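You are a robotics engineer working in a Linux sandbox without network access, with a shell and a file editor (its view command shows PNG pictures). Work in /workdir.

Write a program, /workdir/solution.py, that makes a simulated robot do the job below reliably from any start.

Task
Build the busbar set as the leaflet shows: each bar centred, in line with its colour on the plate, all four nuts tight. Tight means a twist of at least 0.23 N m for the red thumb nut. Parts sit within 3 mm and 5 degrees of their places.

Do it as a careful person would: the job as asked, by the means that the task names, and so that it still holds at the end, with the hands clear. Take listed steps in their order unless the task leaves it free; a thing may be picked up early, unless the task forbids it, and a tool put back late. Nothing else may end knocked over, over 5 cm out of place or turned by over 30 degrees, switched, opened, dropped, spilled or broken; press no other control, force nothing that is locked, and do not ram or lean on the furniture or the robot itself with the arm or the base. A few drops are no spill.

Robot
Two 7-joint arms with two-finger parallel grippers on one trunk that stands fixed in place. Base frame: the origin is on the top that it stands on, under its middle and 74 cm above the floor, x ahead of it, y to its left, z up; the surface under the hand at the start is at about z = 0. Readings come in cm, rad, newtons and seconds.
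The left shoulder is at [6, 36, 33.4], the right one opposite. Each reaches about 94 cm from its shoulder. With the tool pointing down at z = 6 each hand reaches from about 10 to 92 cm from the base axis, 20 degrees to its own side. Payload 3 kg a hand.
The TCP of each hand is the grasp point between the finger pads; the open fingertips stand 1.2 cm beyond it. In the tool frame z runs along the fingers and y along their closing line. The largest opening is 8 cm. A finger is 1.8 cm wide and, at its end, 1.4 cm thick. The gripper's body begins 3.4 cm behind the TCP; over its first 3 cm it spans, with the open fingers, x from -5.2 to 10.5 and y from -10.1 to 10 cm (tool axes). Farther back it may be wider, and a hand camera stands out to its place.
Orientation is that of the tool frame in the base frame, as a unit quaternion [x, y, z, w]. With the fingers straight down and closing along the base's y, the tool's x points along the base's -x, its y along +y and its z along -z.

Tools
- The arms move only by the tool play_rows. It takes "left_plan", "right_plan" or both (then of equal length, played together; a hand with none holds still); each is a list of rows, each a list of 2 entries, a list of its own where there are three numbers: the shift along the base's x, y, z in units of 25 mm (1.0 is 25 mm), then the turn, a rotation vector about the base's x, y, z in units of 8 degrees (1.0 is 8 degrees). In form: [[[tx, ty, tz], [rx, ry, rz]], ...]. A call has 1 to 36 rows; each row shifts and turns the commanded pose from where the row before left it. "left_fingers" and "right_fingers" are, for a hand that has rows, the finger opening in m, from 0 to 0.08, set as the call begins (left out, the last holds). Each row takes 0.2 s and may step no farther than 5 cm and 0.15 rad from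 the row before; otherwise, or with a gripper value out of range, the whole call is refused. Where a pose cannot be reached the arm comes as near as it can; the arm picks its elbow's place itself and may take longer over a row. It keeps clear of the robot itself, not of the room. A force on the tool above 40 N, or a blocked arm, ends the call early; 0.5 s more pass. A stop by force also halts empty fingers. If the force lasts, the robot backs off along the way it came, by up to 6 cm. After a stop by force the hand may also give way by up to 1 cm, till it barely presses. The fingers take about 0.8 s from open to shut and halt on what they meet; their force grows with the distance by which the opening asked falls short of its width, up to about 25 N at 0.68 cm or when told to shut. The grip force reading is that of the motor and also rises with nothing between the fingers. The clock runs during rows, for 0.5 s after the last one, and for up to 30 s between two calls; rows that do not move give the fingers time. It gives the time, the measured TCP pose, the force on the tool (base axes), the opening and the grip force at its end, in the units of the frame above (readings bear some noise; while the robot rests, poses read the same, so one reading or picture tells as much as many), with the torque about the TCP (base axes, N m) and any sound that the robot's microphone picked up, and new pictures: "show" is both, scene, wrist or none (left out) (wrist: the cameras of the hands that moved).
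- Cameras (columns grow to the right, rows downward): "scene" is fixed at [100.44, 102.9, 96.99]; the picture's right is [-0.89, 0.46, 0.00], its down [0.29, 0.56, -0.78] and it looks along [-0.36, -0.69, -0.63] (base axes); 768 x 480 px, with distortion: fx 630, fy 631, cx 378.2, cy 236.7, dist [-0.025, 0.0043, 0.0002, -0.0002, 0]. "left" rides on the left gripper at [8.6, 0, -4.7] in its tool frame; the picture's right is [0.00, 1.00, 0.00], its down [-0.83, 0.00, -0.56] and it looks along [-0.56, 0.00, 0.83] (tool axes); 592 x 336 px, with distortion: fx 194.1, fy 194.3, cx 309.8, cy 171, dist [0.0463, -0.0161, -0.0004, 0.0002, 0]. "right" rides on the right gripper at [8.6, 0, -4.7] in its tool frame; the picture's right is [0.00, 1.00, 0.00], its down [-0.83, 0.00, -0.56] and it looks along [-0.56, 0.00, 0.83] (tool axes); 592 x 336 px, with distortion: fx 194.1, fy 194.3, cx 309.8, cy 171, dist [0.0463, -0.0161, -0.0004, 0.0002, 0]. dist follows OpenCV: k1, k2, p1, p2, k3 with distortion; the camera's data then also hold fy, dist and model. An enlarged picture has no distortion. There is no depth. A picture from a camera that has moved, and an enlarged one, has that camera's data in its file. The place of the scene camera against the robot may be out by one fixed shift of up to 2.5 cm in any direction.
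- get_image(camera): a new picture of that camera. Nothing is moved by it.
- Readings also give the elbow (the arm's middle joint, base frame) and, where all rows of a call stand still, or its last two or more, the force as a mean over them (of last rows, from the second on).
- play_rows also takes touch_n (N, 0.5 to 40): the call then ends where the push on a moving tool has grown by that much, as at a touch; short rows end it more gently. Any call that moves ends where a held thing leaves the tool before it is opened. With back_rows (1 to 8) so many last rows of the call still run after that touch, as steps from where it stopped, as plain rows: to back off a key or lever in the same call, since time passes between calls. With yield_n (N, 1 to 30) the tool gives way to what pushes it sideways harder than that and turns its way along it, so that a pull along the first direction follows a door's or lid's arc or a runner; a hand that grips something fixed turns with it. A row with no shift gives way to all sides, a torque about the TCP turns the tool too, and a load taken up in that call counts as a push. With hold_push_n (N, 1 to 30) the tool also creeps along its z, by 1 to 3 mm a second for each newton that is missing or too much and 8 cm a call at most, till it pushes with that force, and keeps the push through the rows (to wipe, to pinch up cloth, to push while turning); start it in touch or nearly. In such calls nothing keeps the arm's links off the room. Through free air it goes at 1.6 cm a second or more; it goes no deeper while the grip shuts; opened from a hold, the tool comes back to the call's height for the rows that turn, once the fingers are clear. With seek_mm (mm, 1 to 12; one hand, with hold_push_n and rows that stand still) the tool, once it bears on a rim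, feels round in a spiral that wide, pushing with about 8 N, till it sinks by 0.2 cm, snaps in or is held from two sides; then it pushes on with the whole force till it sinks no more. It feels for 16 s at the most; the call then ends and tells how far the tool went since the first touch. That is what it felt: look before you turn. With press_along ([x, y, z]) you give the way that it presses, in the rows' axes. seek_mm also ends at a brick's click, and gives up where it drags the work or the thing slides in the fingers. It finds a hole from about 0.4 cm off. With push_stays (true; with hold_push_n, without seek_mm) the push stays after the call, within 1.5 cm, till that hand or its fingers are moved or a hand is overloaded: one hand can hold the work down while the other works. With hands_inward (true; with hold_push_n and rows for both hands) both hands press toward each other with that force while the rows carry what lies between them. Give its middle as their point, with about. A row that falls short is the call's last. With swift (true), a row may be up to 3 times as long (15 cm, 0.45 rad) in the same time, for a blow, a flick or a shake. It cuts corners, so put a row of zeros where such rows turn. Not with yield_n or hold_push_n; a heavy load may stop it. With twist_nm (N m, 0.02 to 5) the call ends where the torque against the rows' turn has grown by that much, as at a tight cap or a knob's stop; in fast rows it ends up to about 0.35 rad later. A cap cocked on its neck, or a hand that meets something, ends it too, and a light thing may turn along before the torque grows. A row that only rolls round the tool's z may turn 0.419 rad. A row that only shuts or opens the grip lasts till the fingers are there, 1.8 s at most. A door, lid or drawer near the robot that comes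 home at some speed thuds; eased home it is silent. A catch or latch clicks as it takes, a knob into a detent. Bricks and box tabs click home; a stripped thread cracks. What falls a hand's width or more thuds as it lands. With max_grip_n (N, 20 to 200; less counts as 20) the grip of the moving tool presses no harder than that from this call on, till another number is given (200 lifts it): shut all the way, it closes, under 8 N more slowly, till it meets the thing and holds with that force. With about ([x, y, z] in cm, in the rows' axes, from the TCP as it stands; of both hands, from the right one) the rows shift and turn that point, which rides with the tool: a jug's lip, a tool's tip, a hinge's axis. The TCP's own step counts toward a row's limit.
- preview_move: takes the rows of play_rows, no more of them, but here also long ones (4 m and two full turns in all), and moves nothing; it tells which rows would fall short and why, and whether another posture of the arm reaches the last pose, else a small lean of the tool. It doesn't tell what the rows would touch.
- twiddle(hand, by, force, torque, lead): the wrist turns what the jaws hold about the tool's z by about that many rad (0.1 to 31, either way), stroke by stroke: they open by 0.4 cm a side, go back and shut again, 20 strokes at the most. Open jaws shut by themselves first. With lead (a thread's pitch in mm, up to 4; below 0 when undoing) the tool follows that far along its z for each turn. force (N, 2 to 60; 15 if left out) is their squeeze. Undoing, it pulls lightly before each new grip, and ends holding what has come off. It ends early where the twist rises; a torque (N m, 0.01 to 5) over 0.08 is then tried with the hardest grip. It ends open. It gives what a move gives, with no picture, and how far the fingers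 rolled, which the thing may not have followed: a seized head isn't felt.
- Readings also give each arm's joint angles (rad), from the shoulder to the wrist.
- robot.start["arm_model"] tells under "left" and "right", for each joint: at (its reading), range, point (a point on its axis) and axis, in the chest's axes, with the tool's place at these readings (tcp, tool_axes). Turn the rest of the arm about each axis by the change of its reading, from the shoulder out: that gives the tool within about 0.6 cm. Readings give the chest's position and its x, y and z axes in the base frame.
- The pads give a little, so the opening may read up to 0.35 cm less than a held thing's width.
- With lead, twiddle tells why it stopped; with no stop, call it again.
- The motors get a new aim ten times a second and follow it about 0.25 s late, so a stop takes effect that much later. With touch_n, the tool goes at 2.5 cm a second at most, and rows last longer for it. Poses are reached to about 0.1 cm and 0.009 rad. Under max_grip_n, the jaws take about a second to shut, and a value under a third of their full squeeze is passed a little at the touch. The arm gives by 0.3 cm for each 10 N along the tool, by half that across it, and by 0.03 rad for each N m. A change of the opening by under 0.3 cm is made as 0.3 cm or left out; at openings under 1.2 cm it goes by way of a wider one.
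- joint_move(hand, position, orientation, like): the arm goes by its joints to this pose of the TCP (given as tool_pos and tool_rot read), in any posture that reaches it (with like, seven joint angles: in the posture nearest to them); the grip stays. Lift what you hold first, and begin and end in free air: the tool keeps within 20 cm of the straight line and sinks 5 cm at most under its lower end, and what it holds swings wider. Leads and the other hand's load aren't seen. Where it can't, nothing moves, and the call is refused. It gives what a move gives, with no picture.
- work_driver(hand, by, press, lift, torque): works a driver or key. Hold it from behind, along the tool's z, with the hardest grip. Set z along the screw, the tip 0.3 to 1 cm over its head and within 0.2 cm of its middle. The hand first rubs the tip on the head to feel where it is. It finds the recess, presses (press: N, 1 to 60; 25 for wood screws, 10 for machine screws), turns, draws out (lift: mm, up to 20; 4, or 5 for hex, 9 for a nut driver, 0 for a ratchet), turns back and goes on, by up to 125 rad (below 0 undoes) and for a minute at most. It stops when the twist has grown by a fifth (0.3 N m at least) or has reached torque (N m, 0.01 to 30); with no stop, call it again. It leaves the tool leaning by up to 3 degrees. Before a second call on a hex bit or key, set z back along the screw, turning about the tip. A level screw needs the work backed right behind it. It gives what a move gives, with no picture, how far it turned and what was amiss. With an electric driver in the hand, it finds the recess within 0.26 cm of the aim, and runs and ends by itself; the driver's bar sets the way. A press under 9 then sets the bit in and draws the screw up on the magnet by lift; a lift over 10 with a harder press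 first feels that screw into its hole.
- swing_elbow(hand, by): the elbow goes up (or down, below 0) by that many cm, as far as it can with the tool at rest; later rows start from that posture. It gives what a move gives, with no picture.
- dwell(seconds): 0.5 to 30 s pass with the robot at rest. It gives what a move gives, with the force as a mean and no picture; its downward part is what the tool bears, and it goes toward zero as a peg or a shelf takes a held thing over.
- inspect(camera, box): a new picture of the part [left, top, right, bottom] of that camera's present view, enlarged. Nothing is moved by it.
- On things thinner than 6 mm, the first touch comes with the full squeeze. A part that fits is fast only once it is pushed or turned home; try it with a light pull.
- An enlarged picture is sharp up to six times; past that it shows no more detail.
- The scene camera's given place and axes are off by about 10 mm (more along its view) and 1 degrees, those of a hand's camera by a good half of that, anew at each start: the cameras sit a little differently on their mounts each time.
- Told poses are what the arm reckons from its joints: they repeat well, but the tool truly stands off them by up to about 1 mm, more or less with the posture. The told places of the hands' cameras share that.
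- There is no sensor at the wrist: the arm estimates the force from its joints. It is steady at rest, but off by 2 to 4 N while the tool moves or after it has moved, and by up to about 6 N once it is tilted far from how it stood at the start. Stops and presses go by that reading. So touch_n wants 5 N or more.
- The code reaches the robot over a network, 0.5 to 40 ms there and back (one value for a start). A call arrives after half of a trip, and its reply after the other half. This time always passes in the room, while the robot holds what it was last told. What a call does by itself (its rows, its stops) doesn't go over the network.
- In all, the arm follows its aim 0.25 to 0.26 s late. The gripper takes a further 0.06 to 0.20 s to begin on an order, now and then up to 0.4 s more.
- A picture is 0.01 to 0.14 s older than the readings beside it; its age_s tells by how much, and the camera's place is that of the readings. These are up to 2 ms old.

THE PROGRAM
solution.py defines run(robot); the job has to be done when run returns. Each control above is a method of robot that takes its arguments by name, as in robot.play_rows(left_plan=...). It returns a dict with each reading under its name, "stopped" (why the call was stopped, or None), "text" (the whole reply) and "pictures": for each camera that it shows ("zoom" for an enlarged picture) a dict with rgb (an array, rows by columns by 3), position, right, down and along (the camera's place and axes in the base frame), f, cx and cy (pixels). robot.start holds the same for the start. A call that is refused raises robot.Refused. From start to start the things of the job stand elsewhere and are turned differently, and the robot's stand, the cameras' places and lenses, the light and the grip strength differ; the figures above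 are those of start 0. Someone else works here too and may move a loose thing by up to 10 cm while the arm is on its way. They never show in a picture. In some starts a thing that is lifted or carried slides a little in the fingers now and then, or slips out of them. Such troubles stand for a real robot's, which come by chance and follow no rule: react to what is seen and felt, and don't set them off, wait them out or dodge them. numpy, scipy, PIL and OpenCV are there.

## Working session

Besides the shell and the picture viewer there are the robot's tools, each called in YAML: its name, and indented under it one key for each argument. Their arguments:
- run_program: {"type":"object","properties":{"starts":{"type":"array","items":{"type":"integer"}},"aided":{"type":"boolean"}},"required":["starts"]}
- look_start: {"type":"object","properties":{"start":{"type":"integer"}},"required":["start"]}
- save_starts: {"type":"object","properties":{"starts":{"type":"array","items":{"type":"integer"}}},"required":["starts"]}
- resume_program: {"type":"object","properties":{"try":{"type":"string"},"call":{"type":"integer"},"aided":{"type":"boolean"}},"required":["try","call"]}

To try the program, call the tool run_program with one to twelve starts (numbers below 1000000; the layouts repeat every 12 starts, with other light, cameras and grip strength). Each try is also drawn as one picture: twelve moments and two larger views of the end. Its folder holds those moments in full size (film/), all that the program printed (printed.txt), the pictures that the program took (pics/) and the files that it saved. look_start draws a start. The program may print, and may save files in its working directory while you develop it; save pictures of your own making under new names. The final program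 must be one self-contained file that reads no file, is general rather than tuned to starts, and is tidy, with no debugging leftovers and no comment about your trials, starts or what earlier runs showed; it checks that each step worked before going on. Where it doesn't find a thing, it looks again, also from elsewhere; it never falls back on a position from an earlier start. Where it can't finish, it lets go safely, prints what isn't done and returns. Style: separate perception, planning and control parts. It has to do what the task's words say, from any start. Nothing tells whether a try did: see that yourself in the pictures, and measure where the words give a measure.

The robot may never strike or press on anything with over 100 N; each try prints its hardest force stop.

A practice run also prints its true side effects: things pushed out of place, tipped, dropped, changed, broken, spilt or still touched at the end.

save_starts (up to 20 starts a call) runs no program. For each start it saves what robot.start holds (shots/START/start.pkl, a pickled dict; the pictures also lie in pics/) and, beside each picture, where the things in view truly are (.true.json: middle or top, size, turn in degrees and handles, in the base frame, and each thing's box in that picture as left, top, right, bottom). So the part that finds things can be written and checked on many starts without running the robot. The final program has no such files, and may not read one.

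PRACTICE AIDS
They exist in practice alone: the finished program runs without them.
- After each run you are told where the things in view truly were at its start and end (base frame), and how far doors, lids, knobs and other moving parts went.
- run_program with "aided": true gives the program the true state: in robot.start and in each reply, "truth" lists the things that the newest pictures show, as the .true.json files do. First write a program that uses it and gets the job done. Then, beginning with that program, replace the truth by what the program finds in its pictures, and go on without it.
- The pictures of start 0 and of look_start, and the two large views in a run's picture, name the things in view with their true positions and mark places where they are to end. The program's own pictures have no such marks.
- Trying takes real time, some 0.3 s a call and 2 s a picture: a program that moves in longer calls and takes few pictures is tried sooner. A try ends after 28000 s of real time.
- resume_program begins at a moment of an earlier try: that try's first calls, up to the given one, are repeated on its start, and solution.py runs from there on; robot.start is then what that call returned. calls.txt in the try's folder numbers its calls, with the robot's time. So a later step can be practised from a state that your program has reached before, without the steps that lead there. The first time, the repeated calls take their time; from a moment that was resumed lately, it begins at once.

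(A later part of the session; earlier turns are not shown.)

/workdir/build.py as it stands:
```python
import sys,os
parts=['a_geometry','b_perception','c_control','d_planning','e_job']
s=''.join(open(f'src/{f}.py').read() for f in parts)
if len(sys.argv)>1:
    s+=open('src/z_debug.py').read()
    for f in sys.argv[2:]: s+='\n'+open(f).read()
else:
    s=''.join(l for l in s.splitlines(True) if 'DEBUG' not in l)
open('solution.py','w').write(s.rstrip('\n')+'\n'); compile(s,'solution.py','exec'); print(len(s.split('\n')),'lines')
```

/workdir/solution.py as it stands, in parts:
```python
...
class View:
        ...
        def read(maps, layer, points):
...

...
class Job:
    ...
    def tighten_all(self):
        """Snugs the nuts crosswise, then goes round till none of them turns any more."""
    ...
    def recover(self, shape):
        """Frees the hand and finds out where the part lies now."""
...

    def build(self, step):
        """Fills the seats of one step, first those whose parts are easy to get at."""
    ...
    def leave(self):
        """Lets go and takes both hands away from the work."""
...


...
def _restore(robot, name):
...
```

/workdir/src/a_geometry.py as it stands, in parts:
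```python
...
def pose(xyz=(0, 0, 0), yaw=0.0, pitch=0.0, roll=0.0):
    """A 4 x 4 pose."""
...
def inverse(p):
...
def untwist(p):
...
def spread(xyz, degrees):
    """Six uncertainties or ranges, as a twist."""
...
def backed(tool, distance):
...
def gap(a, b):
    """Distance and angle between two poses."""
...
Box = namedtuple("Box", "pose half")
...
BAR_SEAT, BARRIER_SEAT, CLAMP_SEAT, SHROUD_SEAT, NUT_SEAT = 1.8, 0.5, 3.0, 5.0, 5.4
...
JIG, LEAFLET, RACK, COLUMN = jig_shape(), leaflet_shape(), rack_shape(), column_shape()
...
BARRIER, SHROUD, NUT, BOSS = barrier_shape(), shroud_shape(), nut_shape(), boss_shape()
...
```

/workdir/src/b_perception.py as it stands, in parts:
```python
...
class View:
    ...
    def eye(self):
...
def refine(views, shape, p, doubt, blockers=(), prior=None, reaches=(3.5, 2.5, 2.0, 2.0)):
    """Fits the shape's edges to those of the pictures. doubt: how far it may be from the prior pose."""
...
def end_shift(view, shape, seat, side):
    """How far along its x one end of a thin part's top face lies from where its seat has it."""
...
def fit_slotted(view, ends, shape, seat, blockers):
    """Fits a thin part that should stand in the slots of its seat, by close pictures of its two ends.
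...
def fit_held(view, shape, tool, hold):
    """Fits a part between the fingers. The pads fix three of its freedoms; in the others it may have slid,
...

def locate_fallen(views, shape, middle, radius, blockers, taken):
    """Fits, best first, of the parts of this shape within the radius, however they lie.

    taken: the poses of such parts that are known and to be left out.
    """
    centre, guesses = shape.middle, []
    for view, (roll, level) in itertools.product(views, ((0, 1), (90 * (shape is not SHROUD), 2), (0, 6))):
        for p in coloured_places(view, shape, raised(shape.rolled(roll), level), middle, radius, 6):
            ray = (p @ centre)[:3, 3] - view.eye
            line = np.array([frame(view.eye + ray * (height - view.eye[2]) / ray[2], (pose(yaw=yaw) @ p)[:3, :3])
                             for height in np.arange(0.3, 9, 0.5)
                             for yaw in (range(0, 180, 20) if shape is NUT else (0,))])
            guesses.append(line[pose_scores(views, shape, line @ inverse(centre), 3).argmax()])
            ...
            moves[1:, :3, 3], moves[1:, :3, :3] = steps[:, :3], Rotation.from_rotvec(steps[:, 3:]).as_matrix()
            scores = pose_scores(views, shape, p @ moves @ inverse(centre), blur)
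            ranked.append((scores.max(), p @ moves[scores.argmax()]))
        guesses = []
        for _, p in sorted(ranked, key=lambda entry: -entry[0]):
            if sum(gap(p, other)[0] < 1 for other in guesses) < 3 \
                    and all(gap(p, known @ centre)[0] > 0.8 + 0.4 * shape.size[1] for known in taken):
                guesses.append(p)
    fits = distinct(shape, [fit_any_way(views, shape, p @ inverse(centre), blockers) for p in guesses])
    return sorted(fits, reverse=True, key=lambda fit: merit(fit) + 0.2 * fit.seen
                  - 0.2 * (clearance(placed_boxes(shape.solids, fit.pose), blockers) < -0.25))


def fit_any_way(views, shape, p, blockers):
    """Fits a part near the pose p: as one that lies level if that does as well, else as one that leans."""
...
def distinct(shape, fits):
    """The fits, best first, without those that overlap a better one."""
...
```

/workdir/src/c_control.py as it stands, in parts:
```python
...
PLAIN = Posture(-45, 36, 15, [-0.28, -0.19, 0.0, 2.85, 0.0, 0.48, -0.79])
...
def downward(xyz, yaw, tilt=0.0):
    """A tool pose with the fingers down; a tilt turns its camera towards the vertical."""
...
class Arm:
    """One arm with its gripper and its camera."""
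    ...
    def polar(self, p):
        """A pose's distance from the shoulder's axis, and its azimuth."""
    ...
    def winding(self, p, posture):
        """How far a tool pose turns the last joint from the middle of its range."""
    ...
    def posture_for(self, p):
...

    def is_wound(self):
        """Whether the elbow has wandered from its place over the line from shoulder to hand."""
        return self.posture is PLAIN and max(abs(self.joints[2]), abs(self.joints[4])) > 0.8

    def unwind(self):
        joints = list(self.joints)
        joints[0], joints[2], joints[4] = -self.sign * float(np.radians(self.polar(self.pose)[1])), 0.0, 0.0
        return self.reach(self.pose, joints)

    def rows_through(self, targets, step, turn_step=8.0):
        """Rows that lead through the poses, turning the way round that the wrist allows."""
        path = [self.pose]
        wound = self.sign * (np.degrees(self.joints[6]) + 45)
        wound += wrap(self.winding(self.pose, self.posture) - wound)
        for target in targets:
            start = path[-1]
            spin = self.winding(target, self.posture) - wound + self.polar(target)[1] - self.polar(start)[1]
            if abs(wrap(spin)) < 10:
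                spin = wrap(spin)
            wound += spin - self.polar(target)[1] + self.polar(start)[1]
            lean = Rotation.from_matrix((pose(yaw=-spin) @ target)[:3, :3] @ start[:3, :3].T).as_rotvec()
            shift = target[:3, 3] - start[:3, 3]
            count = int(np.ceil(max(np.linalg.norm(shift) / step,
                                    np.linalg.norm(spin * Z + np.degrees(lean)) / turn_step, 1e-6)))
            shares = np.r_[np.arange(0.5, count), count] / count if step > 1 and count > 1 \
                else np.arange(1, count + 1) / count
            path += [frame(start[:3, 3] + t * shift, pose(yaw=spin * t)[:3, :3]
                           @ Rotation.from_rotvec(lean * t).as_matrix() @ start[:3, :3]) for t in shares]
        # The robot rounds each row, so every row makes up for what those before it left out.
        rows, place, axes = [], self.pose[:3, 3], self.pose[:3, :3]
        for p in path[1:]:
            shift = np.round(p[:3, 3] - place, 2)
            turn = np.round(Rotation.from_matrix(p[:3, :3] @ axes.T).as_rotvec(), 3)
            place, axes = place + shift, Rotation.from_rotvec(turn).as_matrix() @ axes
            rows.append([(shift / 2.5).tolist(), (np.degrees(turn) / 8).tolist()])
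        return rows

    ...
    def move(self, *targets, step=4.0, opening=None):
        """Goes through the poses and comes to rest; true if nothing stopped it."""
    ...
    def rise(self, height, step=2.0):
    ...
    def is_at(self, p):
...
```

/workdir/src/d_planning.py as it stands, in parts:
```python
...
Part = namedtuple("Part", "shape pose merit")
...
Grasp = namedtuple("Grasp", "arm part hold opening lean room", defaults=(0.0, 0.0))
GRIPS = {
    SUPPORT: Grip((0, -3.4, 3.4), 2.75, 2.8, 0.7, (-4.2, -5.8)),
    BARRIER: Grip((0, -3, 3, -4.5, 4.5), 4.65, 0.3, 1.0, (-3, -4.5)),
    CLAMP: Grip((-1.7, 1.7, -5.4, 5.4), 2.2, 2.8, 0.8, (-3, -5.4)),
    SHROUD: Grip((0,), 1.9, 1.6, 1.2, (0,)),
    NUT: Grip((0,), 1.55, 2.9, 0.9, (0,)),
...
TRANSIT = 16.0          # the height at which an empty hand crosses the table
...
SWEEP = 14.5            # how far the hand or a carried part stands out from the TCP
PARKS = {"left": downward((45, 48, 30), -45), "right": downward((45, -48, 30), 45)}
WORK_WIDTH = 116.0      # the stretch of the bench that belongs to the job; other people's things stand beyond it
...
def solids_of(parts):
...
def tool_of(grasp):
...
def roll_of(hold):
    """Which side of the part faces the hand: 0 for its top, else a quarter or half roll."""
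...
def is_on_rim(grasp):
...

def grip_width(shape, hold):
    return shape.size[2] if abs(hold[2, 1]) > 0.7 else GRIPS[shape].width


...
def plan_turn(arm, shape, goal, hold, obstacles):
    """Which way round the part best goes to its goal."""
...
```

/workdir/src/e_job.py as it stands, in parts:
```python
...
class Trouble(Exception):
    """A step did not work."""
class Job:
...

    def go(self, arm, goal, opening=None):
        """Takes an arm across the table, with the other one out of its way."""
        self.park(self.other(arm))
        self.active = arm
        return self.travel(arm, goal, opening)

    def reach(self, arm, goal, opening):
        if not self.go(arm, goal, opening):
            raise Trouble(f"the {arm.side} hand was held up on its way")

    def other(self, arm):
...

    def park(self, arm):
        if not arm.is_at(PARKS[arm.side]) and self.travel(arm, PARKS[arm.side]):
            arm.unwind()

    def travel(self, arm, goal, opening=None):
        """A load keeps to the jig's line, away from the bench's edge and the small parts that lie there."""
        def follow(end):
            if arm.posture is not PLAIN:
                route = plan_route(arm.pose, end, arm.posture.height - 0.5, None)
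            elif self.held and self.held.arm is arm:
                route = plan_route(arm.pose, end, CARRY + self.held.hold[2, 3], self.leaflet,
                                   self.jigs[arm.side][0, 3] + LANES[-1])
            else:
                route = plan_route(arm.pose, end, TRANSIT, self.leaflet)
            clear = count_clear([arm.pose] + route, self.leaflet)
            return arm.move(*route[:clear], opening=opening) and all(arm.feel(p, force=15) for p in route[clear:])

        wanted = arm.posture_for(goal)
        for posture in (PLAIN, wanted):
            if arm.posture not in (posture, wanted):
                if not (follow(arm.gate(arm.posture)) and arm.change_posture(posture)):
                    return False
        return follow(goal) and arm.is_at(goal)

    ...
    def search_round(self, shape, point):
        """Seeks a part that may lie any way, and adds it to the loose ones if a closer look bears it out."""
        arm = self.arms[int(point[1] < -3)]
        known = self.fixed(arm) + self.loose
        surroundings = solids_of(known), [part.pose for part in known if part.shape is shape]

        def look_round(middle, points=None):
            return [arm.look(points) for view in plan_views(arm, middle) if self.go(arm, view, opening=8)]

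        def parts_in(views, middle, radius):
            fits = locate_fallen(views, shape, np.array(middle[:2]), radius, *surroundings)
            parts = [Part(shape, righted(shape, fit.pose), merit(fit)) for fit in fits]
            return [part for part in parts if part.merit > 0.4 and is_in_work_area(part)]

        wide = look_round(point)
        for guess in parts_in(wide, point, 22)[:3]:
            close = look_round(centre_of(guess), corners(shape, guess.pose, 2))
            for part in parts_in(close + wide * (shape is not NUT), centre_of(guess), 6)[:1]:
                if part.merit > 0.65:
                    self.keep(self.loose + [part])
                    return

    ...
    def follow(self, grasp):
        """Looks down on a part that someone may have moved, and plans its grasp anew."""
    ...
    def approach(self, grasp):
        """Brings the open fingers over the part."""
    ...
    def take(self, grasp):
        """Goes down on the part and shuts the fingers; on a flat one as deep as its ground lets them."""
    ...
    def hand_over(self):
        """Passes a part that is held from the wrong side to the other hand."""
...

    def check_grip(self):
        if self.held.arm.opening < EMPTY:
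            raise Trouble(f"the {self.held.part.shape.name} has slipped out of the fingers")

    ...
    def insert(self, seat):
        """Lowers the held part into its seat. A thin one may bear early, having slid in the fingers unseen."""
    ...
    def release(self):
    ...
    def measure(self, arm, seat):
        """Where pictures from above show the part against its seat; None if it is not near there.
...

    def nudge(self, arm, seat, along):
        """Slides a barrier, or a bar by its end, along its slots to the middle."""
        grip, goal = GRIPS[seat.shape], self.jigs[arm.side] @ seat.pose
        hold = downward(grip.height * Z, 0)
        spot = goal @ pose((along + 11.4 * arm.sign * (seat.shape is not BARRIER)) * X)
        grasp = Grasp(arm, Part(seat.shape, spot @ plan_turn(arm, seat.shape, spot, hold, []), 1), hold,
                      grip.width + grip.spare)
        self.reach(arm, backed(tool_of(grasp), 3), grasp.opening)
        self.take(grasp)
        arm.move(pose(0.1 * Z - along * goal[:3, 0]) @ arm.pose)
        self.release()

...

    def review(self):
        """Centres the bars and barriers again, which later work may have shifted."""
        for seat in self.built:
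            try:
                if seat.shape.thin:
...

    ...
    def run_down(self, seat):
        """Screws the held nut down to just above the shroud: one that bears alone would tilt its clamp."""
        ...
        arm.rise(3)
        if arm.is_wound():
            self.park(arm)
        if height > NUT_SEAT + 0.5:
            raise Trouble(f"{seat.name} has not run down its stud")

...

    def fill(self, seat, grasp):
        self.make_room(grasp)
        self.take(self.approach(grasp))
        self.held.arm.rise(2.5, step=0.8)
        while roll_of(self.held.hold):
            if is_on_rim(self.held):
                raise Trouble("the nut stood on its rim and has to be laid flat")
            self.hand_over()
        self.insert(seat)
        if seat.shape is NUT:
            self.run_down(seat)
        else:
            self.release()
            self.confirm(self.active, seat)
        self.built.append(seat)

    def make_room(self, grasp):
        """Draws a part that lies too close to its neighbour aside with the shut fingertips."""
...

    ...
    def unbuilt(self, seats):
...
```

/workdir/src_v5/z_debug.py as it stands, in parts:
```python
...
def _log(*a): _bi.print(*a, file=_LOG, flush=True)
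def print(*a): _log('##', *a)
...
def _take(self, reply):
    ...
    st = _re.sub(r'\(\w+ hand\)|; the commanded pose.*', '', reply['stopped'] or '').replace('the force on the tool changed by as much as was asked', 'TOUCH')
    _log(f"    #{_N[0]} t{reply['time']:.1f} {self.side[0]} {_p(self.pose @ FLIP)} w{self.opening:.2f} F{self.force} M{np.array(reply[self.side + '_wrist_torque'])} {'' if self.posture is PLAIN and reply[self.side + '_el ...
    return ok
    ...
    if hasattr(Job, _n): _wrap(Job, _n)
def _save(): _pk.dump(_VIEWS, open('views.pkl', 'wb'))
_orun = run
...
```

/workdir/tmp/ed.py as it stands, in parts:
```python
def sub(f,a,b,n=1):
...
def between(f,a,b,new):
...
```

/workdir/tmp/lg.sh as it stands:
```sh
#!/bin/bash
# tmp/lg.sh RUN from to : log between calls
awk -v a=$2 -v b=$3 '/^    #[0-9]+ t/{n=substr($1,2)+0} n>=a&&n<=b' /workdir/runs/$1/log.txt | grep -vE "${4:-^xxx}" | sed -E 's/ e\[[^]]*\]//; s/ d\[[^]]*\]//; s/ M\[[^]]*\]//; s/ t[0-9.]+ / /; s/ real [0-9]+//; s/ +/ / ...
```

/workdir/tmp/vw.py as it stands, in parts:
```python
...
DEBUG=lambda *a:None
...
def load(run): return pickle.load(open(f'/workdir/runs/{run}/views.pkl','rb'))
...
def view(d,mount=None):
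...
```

```bash
cd /workdir && n=$(grep -n "> review" runs/047_start47/log.txt | cut -d: -f1); tail -n +$n runs/047_start47/log.txt | grep -E "^##|offset|fit barrier|> nudge|TRUTH phase" | cut -c1-150 | head -30; cd tmp; python3 end.py 047 | cut -c1-260
```

```text
##    ends [0.08 0.  ] 0.85 0.84
      offset (0.04,-0.08,-0.07|0.07,0.24,-0.13)
## red bar: 1.2 mm from its place
##    ends [ 0.1  -0.02] 0.67 0.61
      offset (0.04,-0.02,-0.02|0.09,0.07,-0.13)
## yellow bar: 0.5 mm from its place
##    ends [0.1  0.02] 0.69 0.69
      offset (0.06,-0.02,-0.04|0.09,0.20,-0.11)
## blue bar: 0.8 mm from its place
##    ends [0.1  0.02] 0.74 0.84
      offset (0.06,0.01,0.00|0.04,0.09,-0.10)
## black bar: 0.6 mm from its place
      fit barrier (42.96,-1.10,1.91|93.51,0.02,0.43) q0.36 c0.77 s1.00 e[0.   0.03 0.05] d[0.   0.07 0.09 0.38 0.09 0.03]
##    ends [0.34 0.44] 0.36 0.77
      fit barrier (46.45,-1.23,1.70|93.62,-0.08,0.33) q0.70 c0.77 s1.00 e[0.   0.02 0.04] d[-0.    0.05 -0.11  0.29 -0.04  0.11]
##    ends [0.12 0.  ] 0.7 0.77
      offset (0.06,0.05,-0.11|0.11,-0.04,0.29)
## barrier 2: 1.3 mm from its place
      fit barrier (49.84,-1.05,1.69|93.60,-0.14,0.28) q0.82 c0.74 s1.00 e[0.   0.02 0.04] d[-0.    0.04 -0.11  0.21 -0.1   0.04]
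##    ends [ 0.08 -0.04] 0.82 0.74
      offset (0.02,0.04,-0.11|0.04,-0.10,0.21)
## barrier 3: 1.1 mm from its place
      offset (0.06,0.01,-0.04|-0.08,0.10,0.16)
## shroud: 0.7 mm from its place
## EMULATED any nut 1
## nut 1: the nut has slipped out of the fingers; trying again
## EMULATED any nut 2
## nut 2: the nut has slipped out of the fingers; trying again
## Built, but the barrier 1 is not in its place
tilts [178.0] 0.0 047_start45
tilts [1.0, 0.0, 0.0] 0.0 047_start46
tilts [5.0, 0.0, 0.0] 0.0 047_start47
tilts [0.0, 1.0, 0.0] 1.0 047_start48
tilts [179.0, 0.0, 180.0] 0.0 047_start49
tilts [0.0, 0.0, 1.0] 0.0 047_start50 16 worst 1.1 mm (red thumb nut), turn 0.6 []
tilts [5.0] 7.0 047_start53
```

```bash
cd /workdir && sed -n '134,203p;237,305p' src/b_perception.py; grep -n "BARRIER\|def spread" -A1 src/a_geometry.py | head -30
```

```text
def search(view, shape, p, span, step, blockers=(), about=(0, 0, 0)):
    """The pose on a grid round p (span and step: twists about a point of the part) that fits best."""
    points, normals, weights, _ = view.edges_of(shape, p, blockers)
    if len(points) < 12:
        return p
    thin = slice(None, None, len(points) // 260 + 1)
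    points, normals, weights = points[thin], normals[thin], weights[thin]
    names, spots = (part[::2] for part in view.swatches_of(shape, p, blockers))
    colours = sorted(set(names))
    layer = np.r_[np.round(np.arctan2(normals[:, 1], normals[:, 0]) / np.pi * DIRECTIONS) % DIRECTIONS,
                  [DIRECTIONS + colours.index(n) for n in names]].astype(int)
    weights = np.r_[weights / weights.sum(), np.full(len(spots), 0.3 / max(len(spots), 1))]
    points = np.vstack([points, spots]) - about
    pivot = p @ pose(about)
    depth = np.median(view.project(carry(pivot, points))[1])
    moving = span > 0
    for _ in range(2):
        ranges = [np.arange(-round(s / d), round(s / d) + 1) * d if s else [0.0] for s, d in zip(span, step)]
        grid = np.array(list(itertools.product(*ranges)))
        radius = int(np.clip(round(0.45 * step[:3][moving[:3]].max() * view.focal / depth), 0, 6))
        maps = np.concatenate([view.edge_maps(radius)] + [view.colour_map(c)[None] for c in colours])
        scores = []
        for moves in np.array_split(grid, len(grid) // 300 + 1):
            moved = points @ Rotation.from_rotvec(moves[:, 3:]).as_matrix().transpose(0, 2, 1) + moves[:, None, :3]
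            pixels = np.round(view.project(carry(pivot, moved))[0]).clip(-1, view.size).astype(int)
            inside = pixels.clip(0, view.size - 1)
            values = np.where((inside == pixels).all(-1), maps[layer, inside[..., 1], inside[..., 0]], 0.2)
            scores.extend(values @ weights)
        pivot = pivot @ twist(grid[np.argmax(scores)])
        span, step = np.where(moving, step, 0), step / 3
    return pivot @ inverse(pose(about))


def refine(views, shape, p, doubt, blockers=(), prior=None, reaches=(3.5, 2.5, 2.0, 2.0)):
    """Fits the shape's edges to those of the pictures. doubt: how far it may be from the prior pose."""
    prior = p if prior is None else prior
    for reach in reaches:
        found, seen = [], []
        for view in views:
            points, normals, weights, share = view.edges_of(shape, p, blockers)
            seen.append(share)
            if len(points) < 8:
                continue
            pixels, depth = view.project(carry(p, points))
            grain = np.hypot(1, 0.02 * view.focal / depth)
            offset, hit = view.nearest_edges(pixels, normals, reach * grain)
            found.append((view, points, normals, weights, pixels + offset[:, None] * normals, hit, grain))
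        if not found:
            return Fit(p, 0.0, 0.0, 0.0, doubt)
        for _ in range(3):
            information = np.diag(doubt ** -2.0)
            pull = -untwist(inverse(prior) @ p) / doubt ** 2
            agreed = total = 0.0
            for view, points, normals, weights, targets, hit, grain in found:
                pixels, depth = view.project(carry(p, points))
                miss = ((pixels - targets) * normals).sum(1) / grain
                slope = np.c_[view.focal * normals, -((pixels - view.centre) * normals).sum(1)]
                slope = slope / (depth * grain)[:, None] @ view.camera[:3, :3].T @ p[:3, :3]
                jacobian = np.c_[slope, np.cross(points, slope)]
                trust = hit * weights / (1 + (miss / (0.25 * reach)) ** 2)
                information += jacobian.T @ (trust[:, None] * jacobian)
                pull -= jacobian.T @ (trust * miss)
                agreed += weights @ (hit & (np.abs(miss) < 0.9))
                total += weights.sum()
            p = p @ twist(np.linalg.solve(information, pull))
    colour = max(view.colour_share(names, carry(p, spots))
                 for view in views for names, spots in [view.swatches_of(shape, p, blockers)])
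    return Fit(p, agreed / total, colour, float(np.median(seen)), np.sqrt(np.diag(np.linalg.inv(information))))


def level_twist(p, shift, turn):
    """A range or doubt for a part that lies flat, whichever of its axes is up: a shift in the plane
    and a turn about the vertical."""
    up = np.round(np.abs(p[2, :3]))
    return spread(shift * (1 - up), turn * up)


def fit_lying(view, shape, p, span, blockers=()):
    """Fits a part that lies on a level surface within `span` cm of the pose p."""
    turn = 0 if shape is NUT and abs(p[2, 2]) > 0.5 else min(6.0, 4 * span)
    p = search(view, shape, p, level_twist(p, span, turn), spread([span / 8] * 3, [max(turn, 1) / 3] * 3), blockers)
    return refine([view], shape, p, spread([0.1] * 3, [0.3] * 3) + level_twist(p, 3, 3 * turn), blockers)


def fit_seated(view, shape, seat, blockers):
    """Fits a part that should lie in its seat, but may have stuck above it."""
    down = fit_lying(view, shape, seat, 0.8, blockers)
    stuck = search(view, shape, raised(down.pose, 0.6), spread((0.8, 0.2, 0.4), (0, 4, 0)),
                   spread([0.2] * 3, [1] * 3), blockers)
    stuck = refine([view], shape, stuck, spread((1, 1, 0.2), (0.3, 2, 2)), blockers)
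    return stuck if stuck.quality > down.quality + 0.05 and stuck.pose[2, 3] > seat[2, 3] + 0.3 else down


def end_shift(view, shape, seat, side):
    """How far along its x one end of a thin part's top face lies from where its seat has it."""
    steps = side * np.arange(-1.3, 1.3, 0.02)
    spots = [[shape.size * (side / 2, across, 1) + step * X for across in (-0.15, 0, 0.15)] for step in steps]
    profile = view.sample(view.project(carry(seat, spots))[0]).mean(1)
    change = np.linalg.norm(profile[4:] - profile[:-4], axis=1)
    first = np.argmax(change > 0.3 * change.max())
    return steps[2 + first + change[first:first + 8].argmax()]


def fit_slotted(view, ends, shape, seat, blockers):
    """Fits a thin part that should stand in the slots of its seat, by close pictures of its two ends.
    One that has stuck above them looks too long."""
    shifts = [end_shift(end, shape, seat, side) for end, side in zip(ends, (-1, 1))]
    fit = refine([view], shape, seat @ pose(np.mean(shifts) * X), spread((0.003, 0.08, 0.1), [0.3] * 3), blockers)
    DEBUG('   ends', np.round(shifts, 2), round(fit.quality, 2), round(fit.colour, 2))
    return fit if -0.35 < shifts[1] - shifts[0] < 0.17 else fit._replace(quality=0.0)


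def fit_held(view, shape, tool, hold):
    """Fits a part between the fingers. The pads fix three of its freedoms; in the others it may have slid,
    which takes clearer evidence for a part that is small or seen edge-on."""
    def in_part(shifts, degrees):
        axes = np.round(np.abs(hold[:3, :3]))
        return spread(axes @ shifts, axes @ degrees)

    p, small = tool @ inverse(hold), shape is NUT
    span = in_part((0.6, 0, 0.75), (0, 0, 0)) if small else in_part((1.5, 0, 1.05), (0, 16, 0))
    slid = search(view, shape, p, span, spread([0.15] * 3, [2] * 3), about=hold[:3, 3])
    slid = refine([view], shape, slid, in_part((0.3, 0.07, 0.15), (0.5, 5 if small else 1, 0.5)))
    stayed = refine([view], shape, p, in_part((0.04, 0.07, 0.05), (0.5, 0.3, 0.5)))
    margin = 0.15 if shape.thin else 0.1 if small else 0.05
    return slid if slid.quality > stayed.quality + margin else stayed


def merit(fit):
    return fit.quality * min(1.0, fit.colour / 0.7) * min(1.0, fit.seen / 0.6)


def locate(view, shape, rest, middle, radius, blockers=(), count=6):
    """Fits, best first, of the parts of this shape that lie like `rest` within the radius."""
    fits = [fit_lying(view, shape, p, 1.0 if shape is NUT else 2.4, blockers)
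            for p in coloured_places(view, shape, rest, np.asarray(middle, float), radius, count)]
    return distinct(shape, fits)


45:def spread(xyz, degrees):
46-    """Six uncertainties or ranges, as a twist."""
--
223:BAR_SEAT, BARRIER_SEAT, CLAMP_SEAT, SHROUD_SEAT, NUT_SEAT = 1.8, 0.5, 3.0, 5.0, 5.4
224-THREAD_TOP, THREAD_PITCH, RIBS = 6.1, 0.125, 12
--
360:BARRIER, SHROUD, NUT, BOSS = barrier_shape(), shroud_shape(), nut_shape(), boss_shape()
361-
```

```bash
cd /workdir && cp -r src src_v6 && cd tmp && cat ed.py && cat > e1.py <<'E'
from ed import *
sub(B,'''    One that has stuck above them looks too long."""
    shifts = [end_shift(end, shape, seat, side) for end, side in zip(ends, (-1, 1))]
    fit = refine([view], shape, seat @ pose(np.mean(shifts) * X), spread((0.003, 0.08, 0.1), [0.3] * 3), blockers)
''','''    One that has stuck above them looks too long; a barrier may lean against either side of them."""
    shifts = [end_shift(end, shape, seat, side) for end, side in zip(ends, (-1, 1))]
    fits = [refine([view], shape, seat @ pose(np.mean(shifts) * X, roll=lean), spread((0.003, 0.08, 0.1), [0.3] * 3),
                   blockers) for lean in ((0, -5, 5) if shape is BARRIER else (0,))]
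    fit = max(fits, key=lambda other: other.quality + 0.15 * (other is fits[0]))
''')
sub(B,'''def locate_fallen(views, shape, middle, radius, blockers, taken):''','''def locate_fallen(views, shape, middle, radius, blockers, taken, seats):''')
sub(B,'''    taken: the poses of such parts that are known and to be left out.
''','''    taken: the poses of such parts that are known and to be left out; seats: poses that one may have dropped into.
''')
sub(B,'''    fits = distinct(shape, [fit_any_way(views''','''    guesses += [p @ centre for p in seats if np.linalg.norm(p[:2, 3] - middle) < radius]
    fits = distinct(shape, [fit_any_way(views''')
sub(J,'''        surroundings = solids_of(known), [part.pose for part in known if part.shape is shape]
''','''        studs = [self.jigs[arm.side] @ seat.pose for seat in self.unbuilt(self.steps[-1]) if shape is NUT]
        surroundings = solids_of(known), [part.pose for part in known if part.shape is shape], studs
''')
between(J,'    def nudge(','    def review(','''    def nudge(self, arm, seat, offset):
        """Slides a barrier, or a bar by its end, along its slots to the middle, and stands it upright."""
        grip, goal = GRIPS[seat.shape], self.jigs[arm.side] @ seat.pose
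        hold, miss = downward(grip.height * Z, 0), offset[0, 3] * X + offset[1, 2] * grip.height * Y
        spot = goal @ pose(miss + 11.4 * arm.sign * (seat.shape is not BARRIER) * X)
        grasp = Grasp(arm, Part(seat.shape, spot @ plan_turn(arm, seat.shape, spot, hold, []), 1), hold,
                      grip.width + grip.spare)
        self.reach(arm, backed(tool_of(grasp), 3), grasp.opening)
        self.take(grasp)
        arm.move(pose(0.1 * Z - goal[:3, :3] @ miss) @ arm.pose)
        self.release()

    def confirm(self, arm, seat):
        for last in (False, False, True):
            offset = self.measure(arm, seat)
            if offset is None or np.linalg.norm(offset[1:3, 3]) > 0.3:
                break
            along, askew = abs(offset[0, 3]), gap(offset, np.eye(4))[1] > 3
            if seat.shape.thin and (along > 0.15 or askew) and not last:
                self.nudge(arm, seat, offset)
            elif along < 0.25 and not askew:
                print(f"{seat.name}: {10 * np.linalg.norm(offset[:3, 3]):.1f} mm from its place")
                return
        raise Trouble(f"the {seat.name} is not in its place")

''')
E
python3 e1.py; sed -n '/def nudge/,/def review/p' ../src/e_job.py | tail -5
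```

```text
def sub(f,a,b,n=1):
    s=open(f).read(); assert s.count(a)>=1,(f,a); open(f,'w').write(s.replace(a,b) if n==0 else s.replace(a,b,n))
def between(f,a,b,new):
    s=open(f).read(); i=s.index(a); j=s.index(b,i) if b else len(s); open(f,'w').write(s[:i]+new+s[j:])
A,B,C,D,J,G=[f'/workdir/src/{x}.py' for x in ('a_geometry','b_perception','c_control','d_planning','e_job','z_debug')]
                print(f"{seat.name}: {10 * np.linalg.norm(offset[:3, 3]):.1f} mm from its place")
                return
        raise Trouble(f"the {seat.name} is not in its place")

    def review(self):
```

```bash
cd /workdir && grep -h "fingers rolled" runs/04*/log.txt | grep "EL\[" | sed -E 's/ F\[[^]]*\] M\[[^]]*\]//' | cut -c1-150 | awk 'NR%6==0' | head -8; cd tmp && cat > e2.py <<'E'
from ed import *
between(C,'    def is_wound(','    def rows_through(','''    def is_wound(self):
        """Whether the shoulder's joints have turned against each other, which lets the elbow swing out,
        or the wrist has turned over."""
        return self.posture is PLAIN and self.pose[2, 2] < -0.8 \\
            and (abs(self.joints[0] - self.joints[2]) > 1.2 or abs(self.joints[4]) > 1.6)

    def unwind(self):
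        """Brings the elbow back over the line from shoulder to hand, in steps that leave the tool in place."""
        tool, usual = self.pose, np.array(PLAIN.joints)
        usual[[0, 6]] = np.radians([-self.sign * self.polar(tool)[1], self.sign * self.winding(tool, PLAIN) - 45])
        for joints in np.linspace(self.joints, usual, 2 + int(abs(self.joints[2]) / 0.5))[1:]:
            self.reach(tool, joints)

''')
between(J,'    def go(','    def reach(','''    def go(self, arm, goal, opening=None):
        """Takes an arm across the table, with the other one out of its way."""
        self.active = arm
        return self.park(self.other(arm)) and self.travel(arm, goal, opening)

''')
between(J,'    def park(','    def travel(','''    def park(self, arm):
        for _ in range(3):
            if not arm.is_at(PARKS[arm.side]) and self.travel(arm, PARKS[arm.side]):
                arm.unwind()
        return arm.is_at(PARKS[arm.side])

''')
sub(J,'''            elif self.held and self.held.arm is arm:
''','''            elif loaded:
''')
sub(J,'''        wanted = arm.posture_for(goal)
''','''        loaded, wanted = self.held and self.held.arm is arm, arm.posture_for(goal)
        if arm.is_wound() and not loaded:
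            follow(pose(np.maximum((OPEN_AIR, -np.inf, TRANSIT) - arm.pose[:3, 3], 0)) @ arm.pose)
            arm.unwind()
''')
sub(J,'''        if arm.is_wound():
            self.park(arm)
''','')
sub(D,'''PARKS = {''','''OPEN_AIR = 50.0         # from this x on, a hand can turn about well clear of the leaflet
PARKS = {''')
between(J,'    def fill(','    def make_room(','''    def fill(self, seat, grasp):
        self.make_room(grasp)
        self.take(self.approach(grasp))
        if not is_on_stud(self.held, self.jigs[grasp.arm.side] @ seat.pose):
            self.held.arm.rise(2.5, step=0.8)
            self.turn_upright()
            self.insert(seat)
        if seat.shape is NUT:
            self.run_down(seat)
        else:
            self.release()
            self.confirm(self.active, seat)
        self.built.append(seat)

''')
sub(J,'''    def check_grip(self):''','''    def turn_upright(self):
        while roll_of(self.held.hold):
            if is_on_rim(self.held):
                raise Trouble("the nut stood on its rim and has to be laid flat")
            self.hand_over()

    def check_grip(self):''')
sub(D,'''def grip_width(''','''def is_on_stud(grasp, seat):
    """Whether a nut that is taken by its top already sits over this seat."""
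    return grasp.part.shape is NUT and not roll_of(grasp.hold) \\
        and np.linalg.norm((grasp.part.pose - seat)[:2, 3]) < 0.25 and grasp.part.pose[2, 3] < seat[2, 3] + 0.25


def grip_width(''')
sub(G,'''{'' if self.posture is PLAIN and reply[self.side + '_elbow'][2] > 48 else''','''{'q%.1f,%.1f,%.1f' % tuple(self.joints[0:5:2]) if self.posture is PLAIN and reply[self.side + '_elbow'][2] > 48 else''')
sub(G,'''def _save():''','''_ou = Arm.unwind
def _unw(self): _log('  > unwind', _sys._getframe(1).f_code.co_name); return _ou(self)
Arm.unwind = _unw
def _save():''')
E
python3 e2.py; cd ..; sed -n '/def go(/,/def survey/p' src/e_job.py; ls runs/042_start25/state*; ls runs/047_start4[78]/state* | tr '\n' ' '
```

```text
    def go(self, arm, goal, opening=None):
        """Takes an arm across the table, with the other one out of its way."""
        self.active = arm
        return self.park(self.other(arm)) and self.travel(arm, goal, opening)

    def reach(self, arm, goal, opening):
        if not self.go(arm, goal, opening):
            raise Trouble(f"the {arm.side} hand was held up on its way")

    def other(self, arm):
        return self.arms[arm is self.arms[0]]

    def park(self, arm):
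        for _ in range(3):
            if not arm.is_at(PARKS[arm.side]) and self.travel(arm, PARKS[arm.side]):
                arm.unwind()
        return arm.is_at(PARKS[arm.side])

    def travel(self, arm, goal, opening=None):
        """A load keeps to the jig's line, away from the bench's edge and the small parts that lie there."""
        def follow(end):
            if arm.posture is not PLAIN:
                route = plan_route(arm.pose, end, arm.posture.height - 0.5, None)
            elif loaded:
                route = plan_route(arm.pose, end, CARRY + self.held.hold[2, 3], self.leaflet,
                                   self.jigs[arm.side][0, 3] + LANES[-1])
            else:
                route = plan_route(arm.pose, end, TRANSIT, self.leaflet)
            clear = count_clear([arm.pose] + route, self.leaflet)
            return arm.move(*route[:clear], opening=opening) and all(arm.feel(p, force=15) for p in route[clear:])

        loaded, wanted = self.held and self.held.arm is arm, arm.posture_for(goal)
        if arm.is_wound() and not loaded:
            follow(pose(np.maximum((OPEN_AIR, -np.inf, TRANSIT) - arm.pose[:3, 3], 0)) @ arm.pose)
            arm.unwind()
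        for posture in (PLAIN, wanted):
            if arm.posture not in (posture, wanted):
                if not (follow(arm.gate(arm.posture)) and arm.change_posture(posture)):
                    return False
        return follow(goal) and arm.is_at(goal)

    def survey(self):
runs/042_start25/state112.pkl
runs/042_start25/state145.pkl
runs/042_start25/state166.pkl
runs/042_start25/state201.pkl
runs/042_start25/state237.pkl
runs/042_start25/state259.pkl
runs/042_start25/state278.pkl
runs/042_start25/state323.pkl
runs/042_start25/state34.pkl
runs/042_start25/state340.pkl
runs/042_start25/state361.pkl
runs/042_start25/state380.pkl
runs/042_start25/state399.pkl
runs/042_start25/state421.pkl
runs/042_start25/state53.pkl
runs/042_start25/state72.pkl
runs/042_start25/state91.pkl
runs/047_start47/state101.pkl runs/047_start47/state126.pkl runs/047_start47/state149.pkl runs/047_start47/state171.pkl runs/047_start47/state196.pkl runs/047_start47/state216.pkl runs/047_start47/state239.pkl runs/047_start47/state266.pkl runs/047_start47/state305.pkl runs/047_start47/state34.pkl runs/047_start47/state341.pkl runs/047_start47/state380.pkl runs/047_start47/state401.pkl runs/047_start47/state438.pkl runs/047_start47/state461.pkl runs/047_start47/state488.pkl runs/047_start47/state523.pkl runs/047_start47/state548.pkl runs/047_start47/state595.pkl runs/047_start47/state61.pkl runs/047_start47/state613.pkl runs/047_start47/state644.pkl runs/047_start47/state666.pkl runs/047_start47/state691.pkl runs/047_start47/state709.pkl runs/047_start47/state729.pkl runs/047_start47/state81.pkl runs/047_start48/state121.pkl runs/047_start48/state144.pkl runs/047_start48/state164.pkl runs/047_start48/state184.pkl runs/047_start48/state204.pkl runs/047_start48/state224.pkl runs/047_start48/state244.pkl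 runs/047_start48/state304.pkl runs/047_start48/state322.pkl runs/047_start48/state34.pkl runs/047_start48/state347.pkl runs/047_start48/state376.pkl runs/047_start48/state407.pkl runs/047_start48/state425.pkl runs/047_start48/state450.pkl runs/047_start48/state470.pkl runs/047_start48/state54.pkl runs/047_start48/state75.pkl runs/047_start48/state99.pkl 
```

```bash
cd /workdir && cat > exp.py <<'E'
def _main(robot):
    cases=[('042_start25',399,399),('047_start47',266,266),('047_start48',485,470),('047_start53',213,213)]
    def tm(run,n): return float([l for l in open(f'/workdir/runs/{run}/calls.txt') if l.startswith(f'{n} ')][0].split()[1])
    run,n,s=min(cases,key=lambda c:abs(tm(*c[:2])-robot.start['time']))
    job=_restore(robot,f'/workdir/runs/{run}/state{s}.pkl'); job.failures=getattr(job,'failures',[]); job.doubts=[]
    if run=='047_start48':
        job.loose=[]; job.active=job.arms[0]; job.recover(NUT)
    for step in job.steps[:3 if run in('047_start47','047_start53') else 9]:
        if job.unbuilt(step): job.build(step)
    if run=='047_start47': job.review()
    if run=='042_start25': job.tighten_all()
    job.leave(); print('end',job.doubts)
E
python3 build.py debug exp.py && python3 -c "import ast;ast.parse(open('solution.py').read())"
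```

```text
2062 lines
```

resume_program:
  try: "047_start47"
  call: 266
  aided: true

```text
start 47: the program ran to its end; ended at 678 s after 135 calls; force stops 0; side effects: none; picture: runs/048_start47/film.png
truly, at the start (base frame, cm): brown support middle [67.4, 1.9, 1.3], turned -171.0 degrees; grey clamp middle [42.7, 25.8, 1.0], turned -179.0 degrees; brown support middle [61.5, 1.5, 1.3], turned -172.0 degrees; grey clamp middle [30.5, 28.1, 1.0], turned 155.0 degrees; red busbar middle [53.4, -34.7, 1.8], turned 97.0 degrees; yellow busbar middle [61.8, -33.6, 1.8], turned 97.0 degrees; blue busbar middle [49.3, -35.2, 1.8], turned 97.0 degrees; black busbar middle [57.6, -34.1, 1.8], turned 97.0 degrees; phase barrier middle [45.1, -35.8, 3.1], turned 97.0 degrees; phase barrier middle [41.0, -36.3, 3.1], turned 97.0 degrees; phase barrier middle [36.8, -36.8, 3.1], turned 97.0 degrees; clear shroud middle [57.3, 31.2, 1.2], turned 97.0 degrees; red thumb nut middle [66.3, -19.7, 0.8], turned 61.0 degrees; red thumb nut middle [66.7, -13.1, 0.8], turned 75.0 degrees; red thumb nut middle [65.5, 16.2, 0.8], turned 95.0 degrees; red thumb nut middle [60.3, 16.3, 0.8], turned 88.0 degrees
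truly, at the end (base frame, cm): brown support middle [46.0, 7.2, 2.6], turned -87.0 degrees; grey clamp middle [42.7, 25.8, 1.0], turned -179.0 degrees; brown support middle [47.1, -9.8, 2.6], turned 94.0 degrees; grey clamp middle [30.5, 28.1, 1.0], turned 155.0 degrees; red busbar middle [41.5, -1.6, 4.1], turned 94.0 degrees; yellow busbar middle [44.9, -1.4, 4.1], turned 94.0 degrees; blue busbar middle [48.3, -1.2, 4.1], turned 94.0 degrees; black busbar middle [51.7, -1.0, 4.1], turned 93.0 degrees; phase barrier middle [43.3, -1.5, 4.0], turned 94.0 degrees; phase barrier middle [46.5, -1.4, 4.0], turned 94.0 degrees; phase barrier middle [49.9, -1.1, 4.0], turned -87.0 degrees; clear shroud middle [57.3, 31.2, 1.2], turned 97.0 degrees; red thumb nut middle [66.3, -19.7, 0.8], turned 61.0 degrees; red thumb nut middle [66.7, -13.1, 0.8], turned 75.0 degrees; red thumb nut middle [65.5, 16.2, 0.8], turned 95.0 degrees; red thumb nut middle [60.3, 16.3, 0.8], turned 88.0 degrees
## end ['the barrier 1 is not in its place']
 real 502
```

```bash
cd /workdir && tmp/lg.sh 048_start47 1 26 'view|TRUTH|make_room|approach|fallen|fit' | sed -E "s/'hardest.*//; s/out of reach, approached as.*/OOR/; s/ F\[[^]]*\]//" | cut -c1-150; grep -E "^##|unwind|hand_over" runs/048_start47/log.txt | grep -v ends | cut -c1-70 | tr '\n' ';';  n=$(grep -n "> review" runs/048_start47/log.txt | cut -d: -f1); tail -n +$n runs/048_start47/log.txt | grep -E "fit barrier|view.*f185" | cut -c1-150 | head -12; grep "TRUTH phase barrier (43" runs/048_start47/log.txt | tail -2
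```

```text
 #1 l (44.93,48.09,29.95|-45.18,-0.04,-0.11) w7.98 q-0.4,0.1,0.1 
 > unwind park
 #2 l (44.93,48.05,29.98|-45.18,-0.00,0.00) w7.98 q-0.3,-0.0,-0.0 
 #3 r (40.42,-13.71,16.01|87.14,-3.76,-26.66) w5.77 q-0.6,1.1,-1.0 
 #4 r (40.50,-13.82,7.90|87.07,-3.78,-26.83) w5.77 q-1.3,1.9,-0.9 
 > take call 5 right (40.00,-10.54,4.35|87.13,-3.54,63.03) hold[-3. 1.1 2.25] open5.80 room0.30
 #6 r (40.48,-13.82,7.89|87.14,-3.36,-27.08) w5.77 q-1.3,1.9,-0.9 
 #7 r (41.64,-13.70,5.64|87.18,-3.51,-27.08) w5.77 q-1.4,2.0,-0.8 
 #8 r (41.64,-13.71,5.63|87.22,-3.34,-27.11) w4.38 q-1.4,2.0,-0.8 
 #9 r (41.62,-13.78,8.11|87.22,-3.34,-27.11) w4.38 q-1.4,1.9,-0.8 
 > hand_over call 9
## barrier 2: the hand was held up on its way with the barrier; trying again
 > recover call 10 
 > put_down call 10
 #13 r (56.64,-2.59,6.58|125.59,-0.16,-23.02) w4.38 q-2.3,2.7,-2.2 
 #14 r (56.68,-2.57,6.44|125.46,-0.76,-23.11) w4.38 q-2.3,2.7,-2.2 STOP stopped in row 3 : TOUCH 
 #15 r (56.66,-2.55,6.44|125.51,-0.28,-23.21) w5.88 q-2.3,2.7,-2.2 
 #16 r (56.55,-2.61,10.43|125.51,-0.28,-23.21) w5.88 q-2.2,2.6,-2.2 
 > search_round call 16 
 #17 r (56.58,-2.58,16.01|125.51,-0.28,-23.21) w5.88 q-2.3,2.7,-2.6 
 > unwind travel
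 #18 r (56.57,-2.53,15.95|125.37,-0.36,-23.07) w5.88 q-0.5,1.0,-1.3 
 #19 r (56.60,-2.58,16.00|125.33,-0.16,-23.17) w5.88 q-0.5,1.0,-1.2 
 #20 r (56.62,-2.63,16.00|125.61,-0.26,-22.97) w5.88 q-0.0,0.6,-0.7 
 #21 r (56.61,-2.58,15.98|125.61,-0.26,-22.97) w5.88 q0.2,0.3,-0.4 
 #22 r (56.58,-2.60,16.02|125.61,-0.26,-22.97) w5.88 q0.5,0.1,0.0 
 #23 r (56.59,-2.61,16.00|125.61,-0.26,-22.97) w5.88 q0.5,0.1,0.0 
 #24 r (45.01,-47.99,30.03|44.92,0.13,-0.32) w5.88 q0.2,-0.4,-0.2 
 > unwind park
 #25 r (45.00,-47.97,30.01|44.92,0.13,-0.32) w5.88 q-0.3,0.0,-0.0 
 #26 l (57.53,6.36,18.96|0.16,20.04,0.26) w7.98 q0.1,0.4,-0.0 
  > unwind park;  > hand_over call 9 real 330;## barrier 2: the hand was held up on its way with the barrier; trying;  > unwind travel;  > unwind park;  > hand_over call 44 real 394;  > unwind park;  > unwind travel;## barrier 2: 1.1 mm from its place;## barrier 3: 0.9 mm from its place;## red bar: 0.8 mm from its place;## yellow bar: 1.2 mm from its place;## blue bar: 0.9 mm from its place;## black bar: 0.5 mm from its place;## barrier 2: 1.1 mm from its place;## barrier 3: 0.9 mm from its place;  > unwind park;## end ['the barrier 1 is not in its place'];    view 22 right f185 noise 1.3 measure
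    view 25 right f185 noise 1.3 measure
    view 28 right f185 noise 1.4 measure
    view 31 right f185 noise 1.4 measure
    view 34 right f185 noise 1.3 measure
      fit barrier (43.23,-1.39,1.67|93.49,-0.07,-0.06) q0.44 c0.84 s1.00 e[0.   0.03 0.05] d[-0.   -0.11 -0.14 -0.05  0.02  0.  ]
      fit barrier (42.97,-1.41,1.75|93.63,-0.05,-4.58) q0.61 c0.88 s1.00 e[0.   0.03 0.08] d[-0.    0.15 -0.05  0.44  0.02  0.14]
      fit barrier (43.10,-1.40,1.71|93.51,-0.12,5.22) q0.76 c0.83 s1.00 e[0.   0.03 0.04] d[-0.    0.01 -0.09  0.24 -0.04  0.02]
    view 37 right f185 noise 1.3 measure
      fit barrier (46.52,-1.35,1.72|93.49,-0.18,0.22) q0.74 c0.81 s1.00 e[0.   0.02 0.05] d[-0.    0.01 -0.09  0.25 -0.12 -0.04]
      fit barrier (46.56,-1.35,1.78|93.56,-0.09,-4.85) q0.49 c1.00 s1.00 e[0.   0.03 0.06] d[-0.   -0.02 -0.03  0.18 -0.03  0.02]
      fit barrier (46.40,-1.36,1.76|93.57,-0.06,5.40) q0.66 c0.61 s1.00 e[0.   0.03 0.05] d[-0.    0.14 -0.06  0.43  0.01  0.04]
        TRUTH phase barrier (43.3, -1.5, 4.0) 94.0 5
```

```bash
cd /workdir/tmp && grep "##    ends" ../runs/048_start47/log.txt | tail -3; cat > e3.py <<'E'
from ed import *
between(B,'def fit_slotted(','def fit_held(','''def fit_slotted(view, ends, shape, seat, blockers):
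    """Fits a thin part that should stand in the slots of its seat, by close pictures of its two ends.
    One that has stuck above them looks too long; a barrier may lean against either side of them."""
    def fit_as(p):
        shifts = [end_shift(end, shape, p, side) for end, side in zip(ends, (-1, 1))]
        fit = refine([view], shape, p @ pose(np.mean(shifts) * X), spread((0.003, 0.08, 0.1), [0.3] * 3), blockers)
        DEBUG('   ends', np.round(shifts, 2), round(fit.quality, 2), round(fit.colour, 2))
        return fit if -0.35 < shifts[1] - shifts[0] < 0.17 else fit._replace(quality=0.0)

    upright, leaning = fit_as(seat), [fit_as(seat @ pose(roll=lean)) for lean in (-5, 5) if shape is BARRIER]
    return max([upright] + leaning, key=lambda fit: fit.quality + 0.15 * (fit is upright))


''')
E
python3 e3.py; cat > lean.py <<'E'
from vw import *
import re
for run in sys.argv[1:]:
    V=load(run); out=[]
    for n,d in enumerate(V):
        if d.get('by')!='measure' or d['f']>200: continue
        fb=[f for f in d['fits'] if f['shape']=='barrier']; fj=[f for f in d['fits'] if f['shape']==JIG.name]
        if not fb: continue
        jig=fj[-1]['pose']; loc=inverse(jig)@fb[0]['start']; seat=jig@pose((loc[0,3],0,BARRIER_SEAT),90)
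        L=[]; globals()['DEBUG']=None
        import vw; vw.DEBUG=lambda *a: L.append(a)
        f=fit_slotted(view(d),[view(V[n+1]),view(V[n+2])],BARRIER,seat,[Box(*b) for b in fb[0]['blockers']])
        out.append(f"{round(loc[0,3]/3.4)+2}:"+'/'.join(f"{a[2]:.2f}{'' if -.35<a[1][1]-a[1][0]<.17 else 'x'}"[1:] for a in L)+(f" LEAN{np.degrees(untwist(inverse(seat)@f.pose)[3]):.0f} {(inverse(seat)@f.pose)[0,3]:.2f}" if gap(seat,f.pose)[1]>3 else ''))
    print(run,'  '.join(out))
E
python3 lean.py 048_start47 047_start{45,46,47,48,49,50} 046_start{30,38,39,40,42,43,44} 042_start{25,27,28,32,33,36,37}
```

```text
##    ends [ 0.3 -0.1] 0.76 0.83
##    ends [-0.02 -0.1 ] 0.74 0.81
##    ends [ 0.08 -0.04] 0.88 0.82
048_start47 2:.72/.42x/.64x  3:.83/.61x/.59x  1:.45x/.61x/.76 LEAN5 0.10  2:.74/.47x/.69x  3:.89/.73x/.63x
047_start45 1:.98/.77x/.71x  2:.81/.44x/.59x  2:.97/.72x/.58x  3:.96/.71x/.60x  1:.96/.86/.62x  2:.98/.64x/.55x  3:.96/.66/.61x
047_start46 1:.79/.51x/.76x  2:.75/.52x/.54x  3:.81/.60x/.47x  1:.77/.54x/.51x  2:.78/.57/.32x  3:.77/.52x/.39x
047_start47 1:.75/.57x/.61x  2:.85/.63x/.53x  3:.86/.71x/.58x  1:.39/.56x/.72 LEAN5 0.10  2:.70/.37x/.64x  3:.84/.44x/.59x
047_start48 1:.96/.66x/.67x  2:.94/.65x/.58x  3:.95/.67x/.66x  1:.71/.37x/.37  2:.71/.39x/.37  3:.79/.44x/.44
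047_start49 1:.93/.64x/.58x  2:.73/.33x/.28x  3:.96/.59x/.62x  1:.94/.67/.62x  2:.89/.64x/.63x  3:.91/.53x/.53x
047_start50 1:.75/.55x/.57x  2:.87/.56x/.42x  3:.74/.47x/.63x  1:.76/.67x/.63x  2:.72/.39x/.48x  3:.88/.56x/.59x
046_start30 1:.76/.55x/.42x  2:.94/.79x/.46x  3:.86/.71x/.53x  1:.94/.76x/.62x  2:.94/.66x/.61x  3:.95/.59x/.63x
046_start38 1:.76/.59x/.45x  2:.96/.69x/.29x  2:.93/.71x/.41x  3:.75/.59x/.44x  1:.74/.50/.64x  2:.73/.57x/.42x  3:.77/.53x/.45x
046_start39 1:.76/.50x/.52x  2:.74/.44x/.64x  3:.88/.62x/.53x  3:.85/.53x/.56x  1:.96/.54x/.64  2:.96/.57x/.66  3:.92/.43x/.66
046_start40 1:.74/.42x/.59x  2:.73/.44x/.69x  3:.74/.46x/.57x  1:.76/.54x/.69x  2:.71/.45x/.69x  3:.96/.68x/.63x
046_start42 1:.74/.43x/.45x  1:.74/.43x/.53x  2:.74/.46x/.53x  2:.74/.44x/.29x  3:.74/.44x/.38x  1:.73/.61x/.42x  2:.72/.55x/.68x  3:.72/.63x/.74x
046_start43 1:.97/.80x/.72x  2:.98/.61x/.70x  3:.98/.65x/.63x  1:.97/.61x/.61x  2:.94/.59x/.56x  3:.93/.57x/.57x
046_start44 1:.89/.56x/.59x  2:.96/.53x/.66x  3:.79/.43x/.57x  1:.72/.73/.58x  2:.81/.70/.59x  3:.79/.43x/.58x
042_start25 1:.73/.51x/.65x  2:.81/.50x/.64x  3:.72/.41x/.68x  1:.74/.60/.43x  2:.73/.40x/.43x  3:.75/.44x/.51x
042_start27 1:.98/.63x/.79x  2:.98/.74x/.78x  3:.97/.71x/.71x  1:.73/.42/.57x  2:.80/.39x/.74x  3:.73/.43x/.52x
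042_start28 1:.89/.63x/.68x  2:.74/.57x/.54x  3:.73/.53x/.69x  1:.97/.78x/.64x  2:.98/.58x/.68x  3:.96/.62x/.62x
042_start32 1:.74/.57x/.67x  2:.83/.51x/.68x  3:.93/.56x/.65x  1:.95/.76x/.63x  2:.96/.63x/.67x  3:.94/.61x/.59x
042_start33 1:.75/.34x/.69x  2:.75/.46x/.69x  3:.88/.56x/.51x  1:.96/.68/.66x  2:.96/.57/.63x  3:.97/.64x/.64
042_start36 1:.72/.38x/.59x  2:.74/.51x/.58x  3:.79/.54x/.59x  1:.73/.63/.73x  2:.83/.64/.66x  3:.96/.59x/.66x
042_start37 1:.96/.72x/.64x  2:.94/.60x/.61x  3:.96/.45x/.69x  1:.89/.43x/.61x  2:.92/.47x/.59x  3:.91/.58x/.63
```

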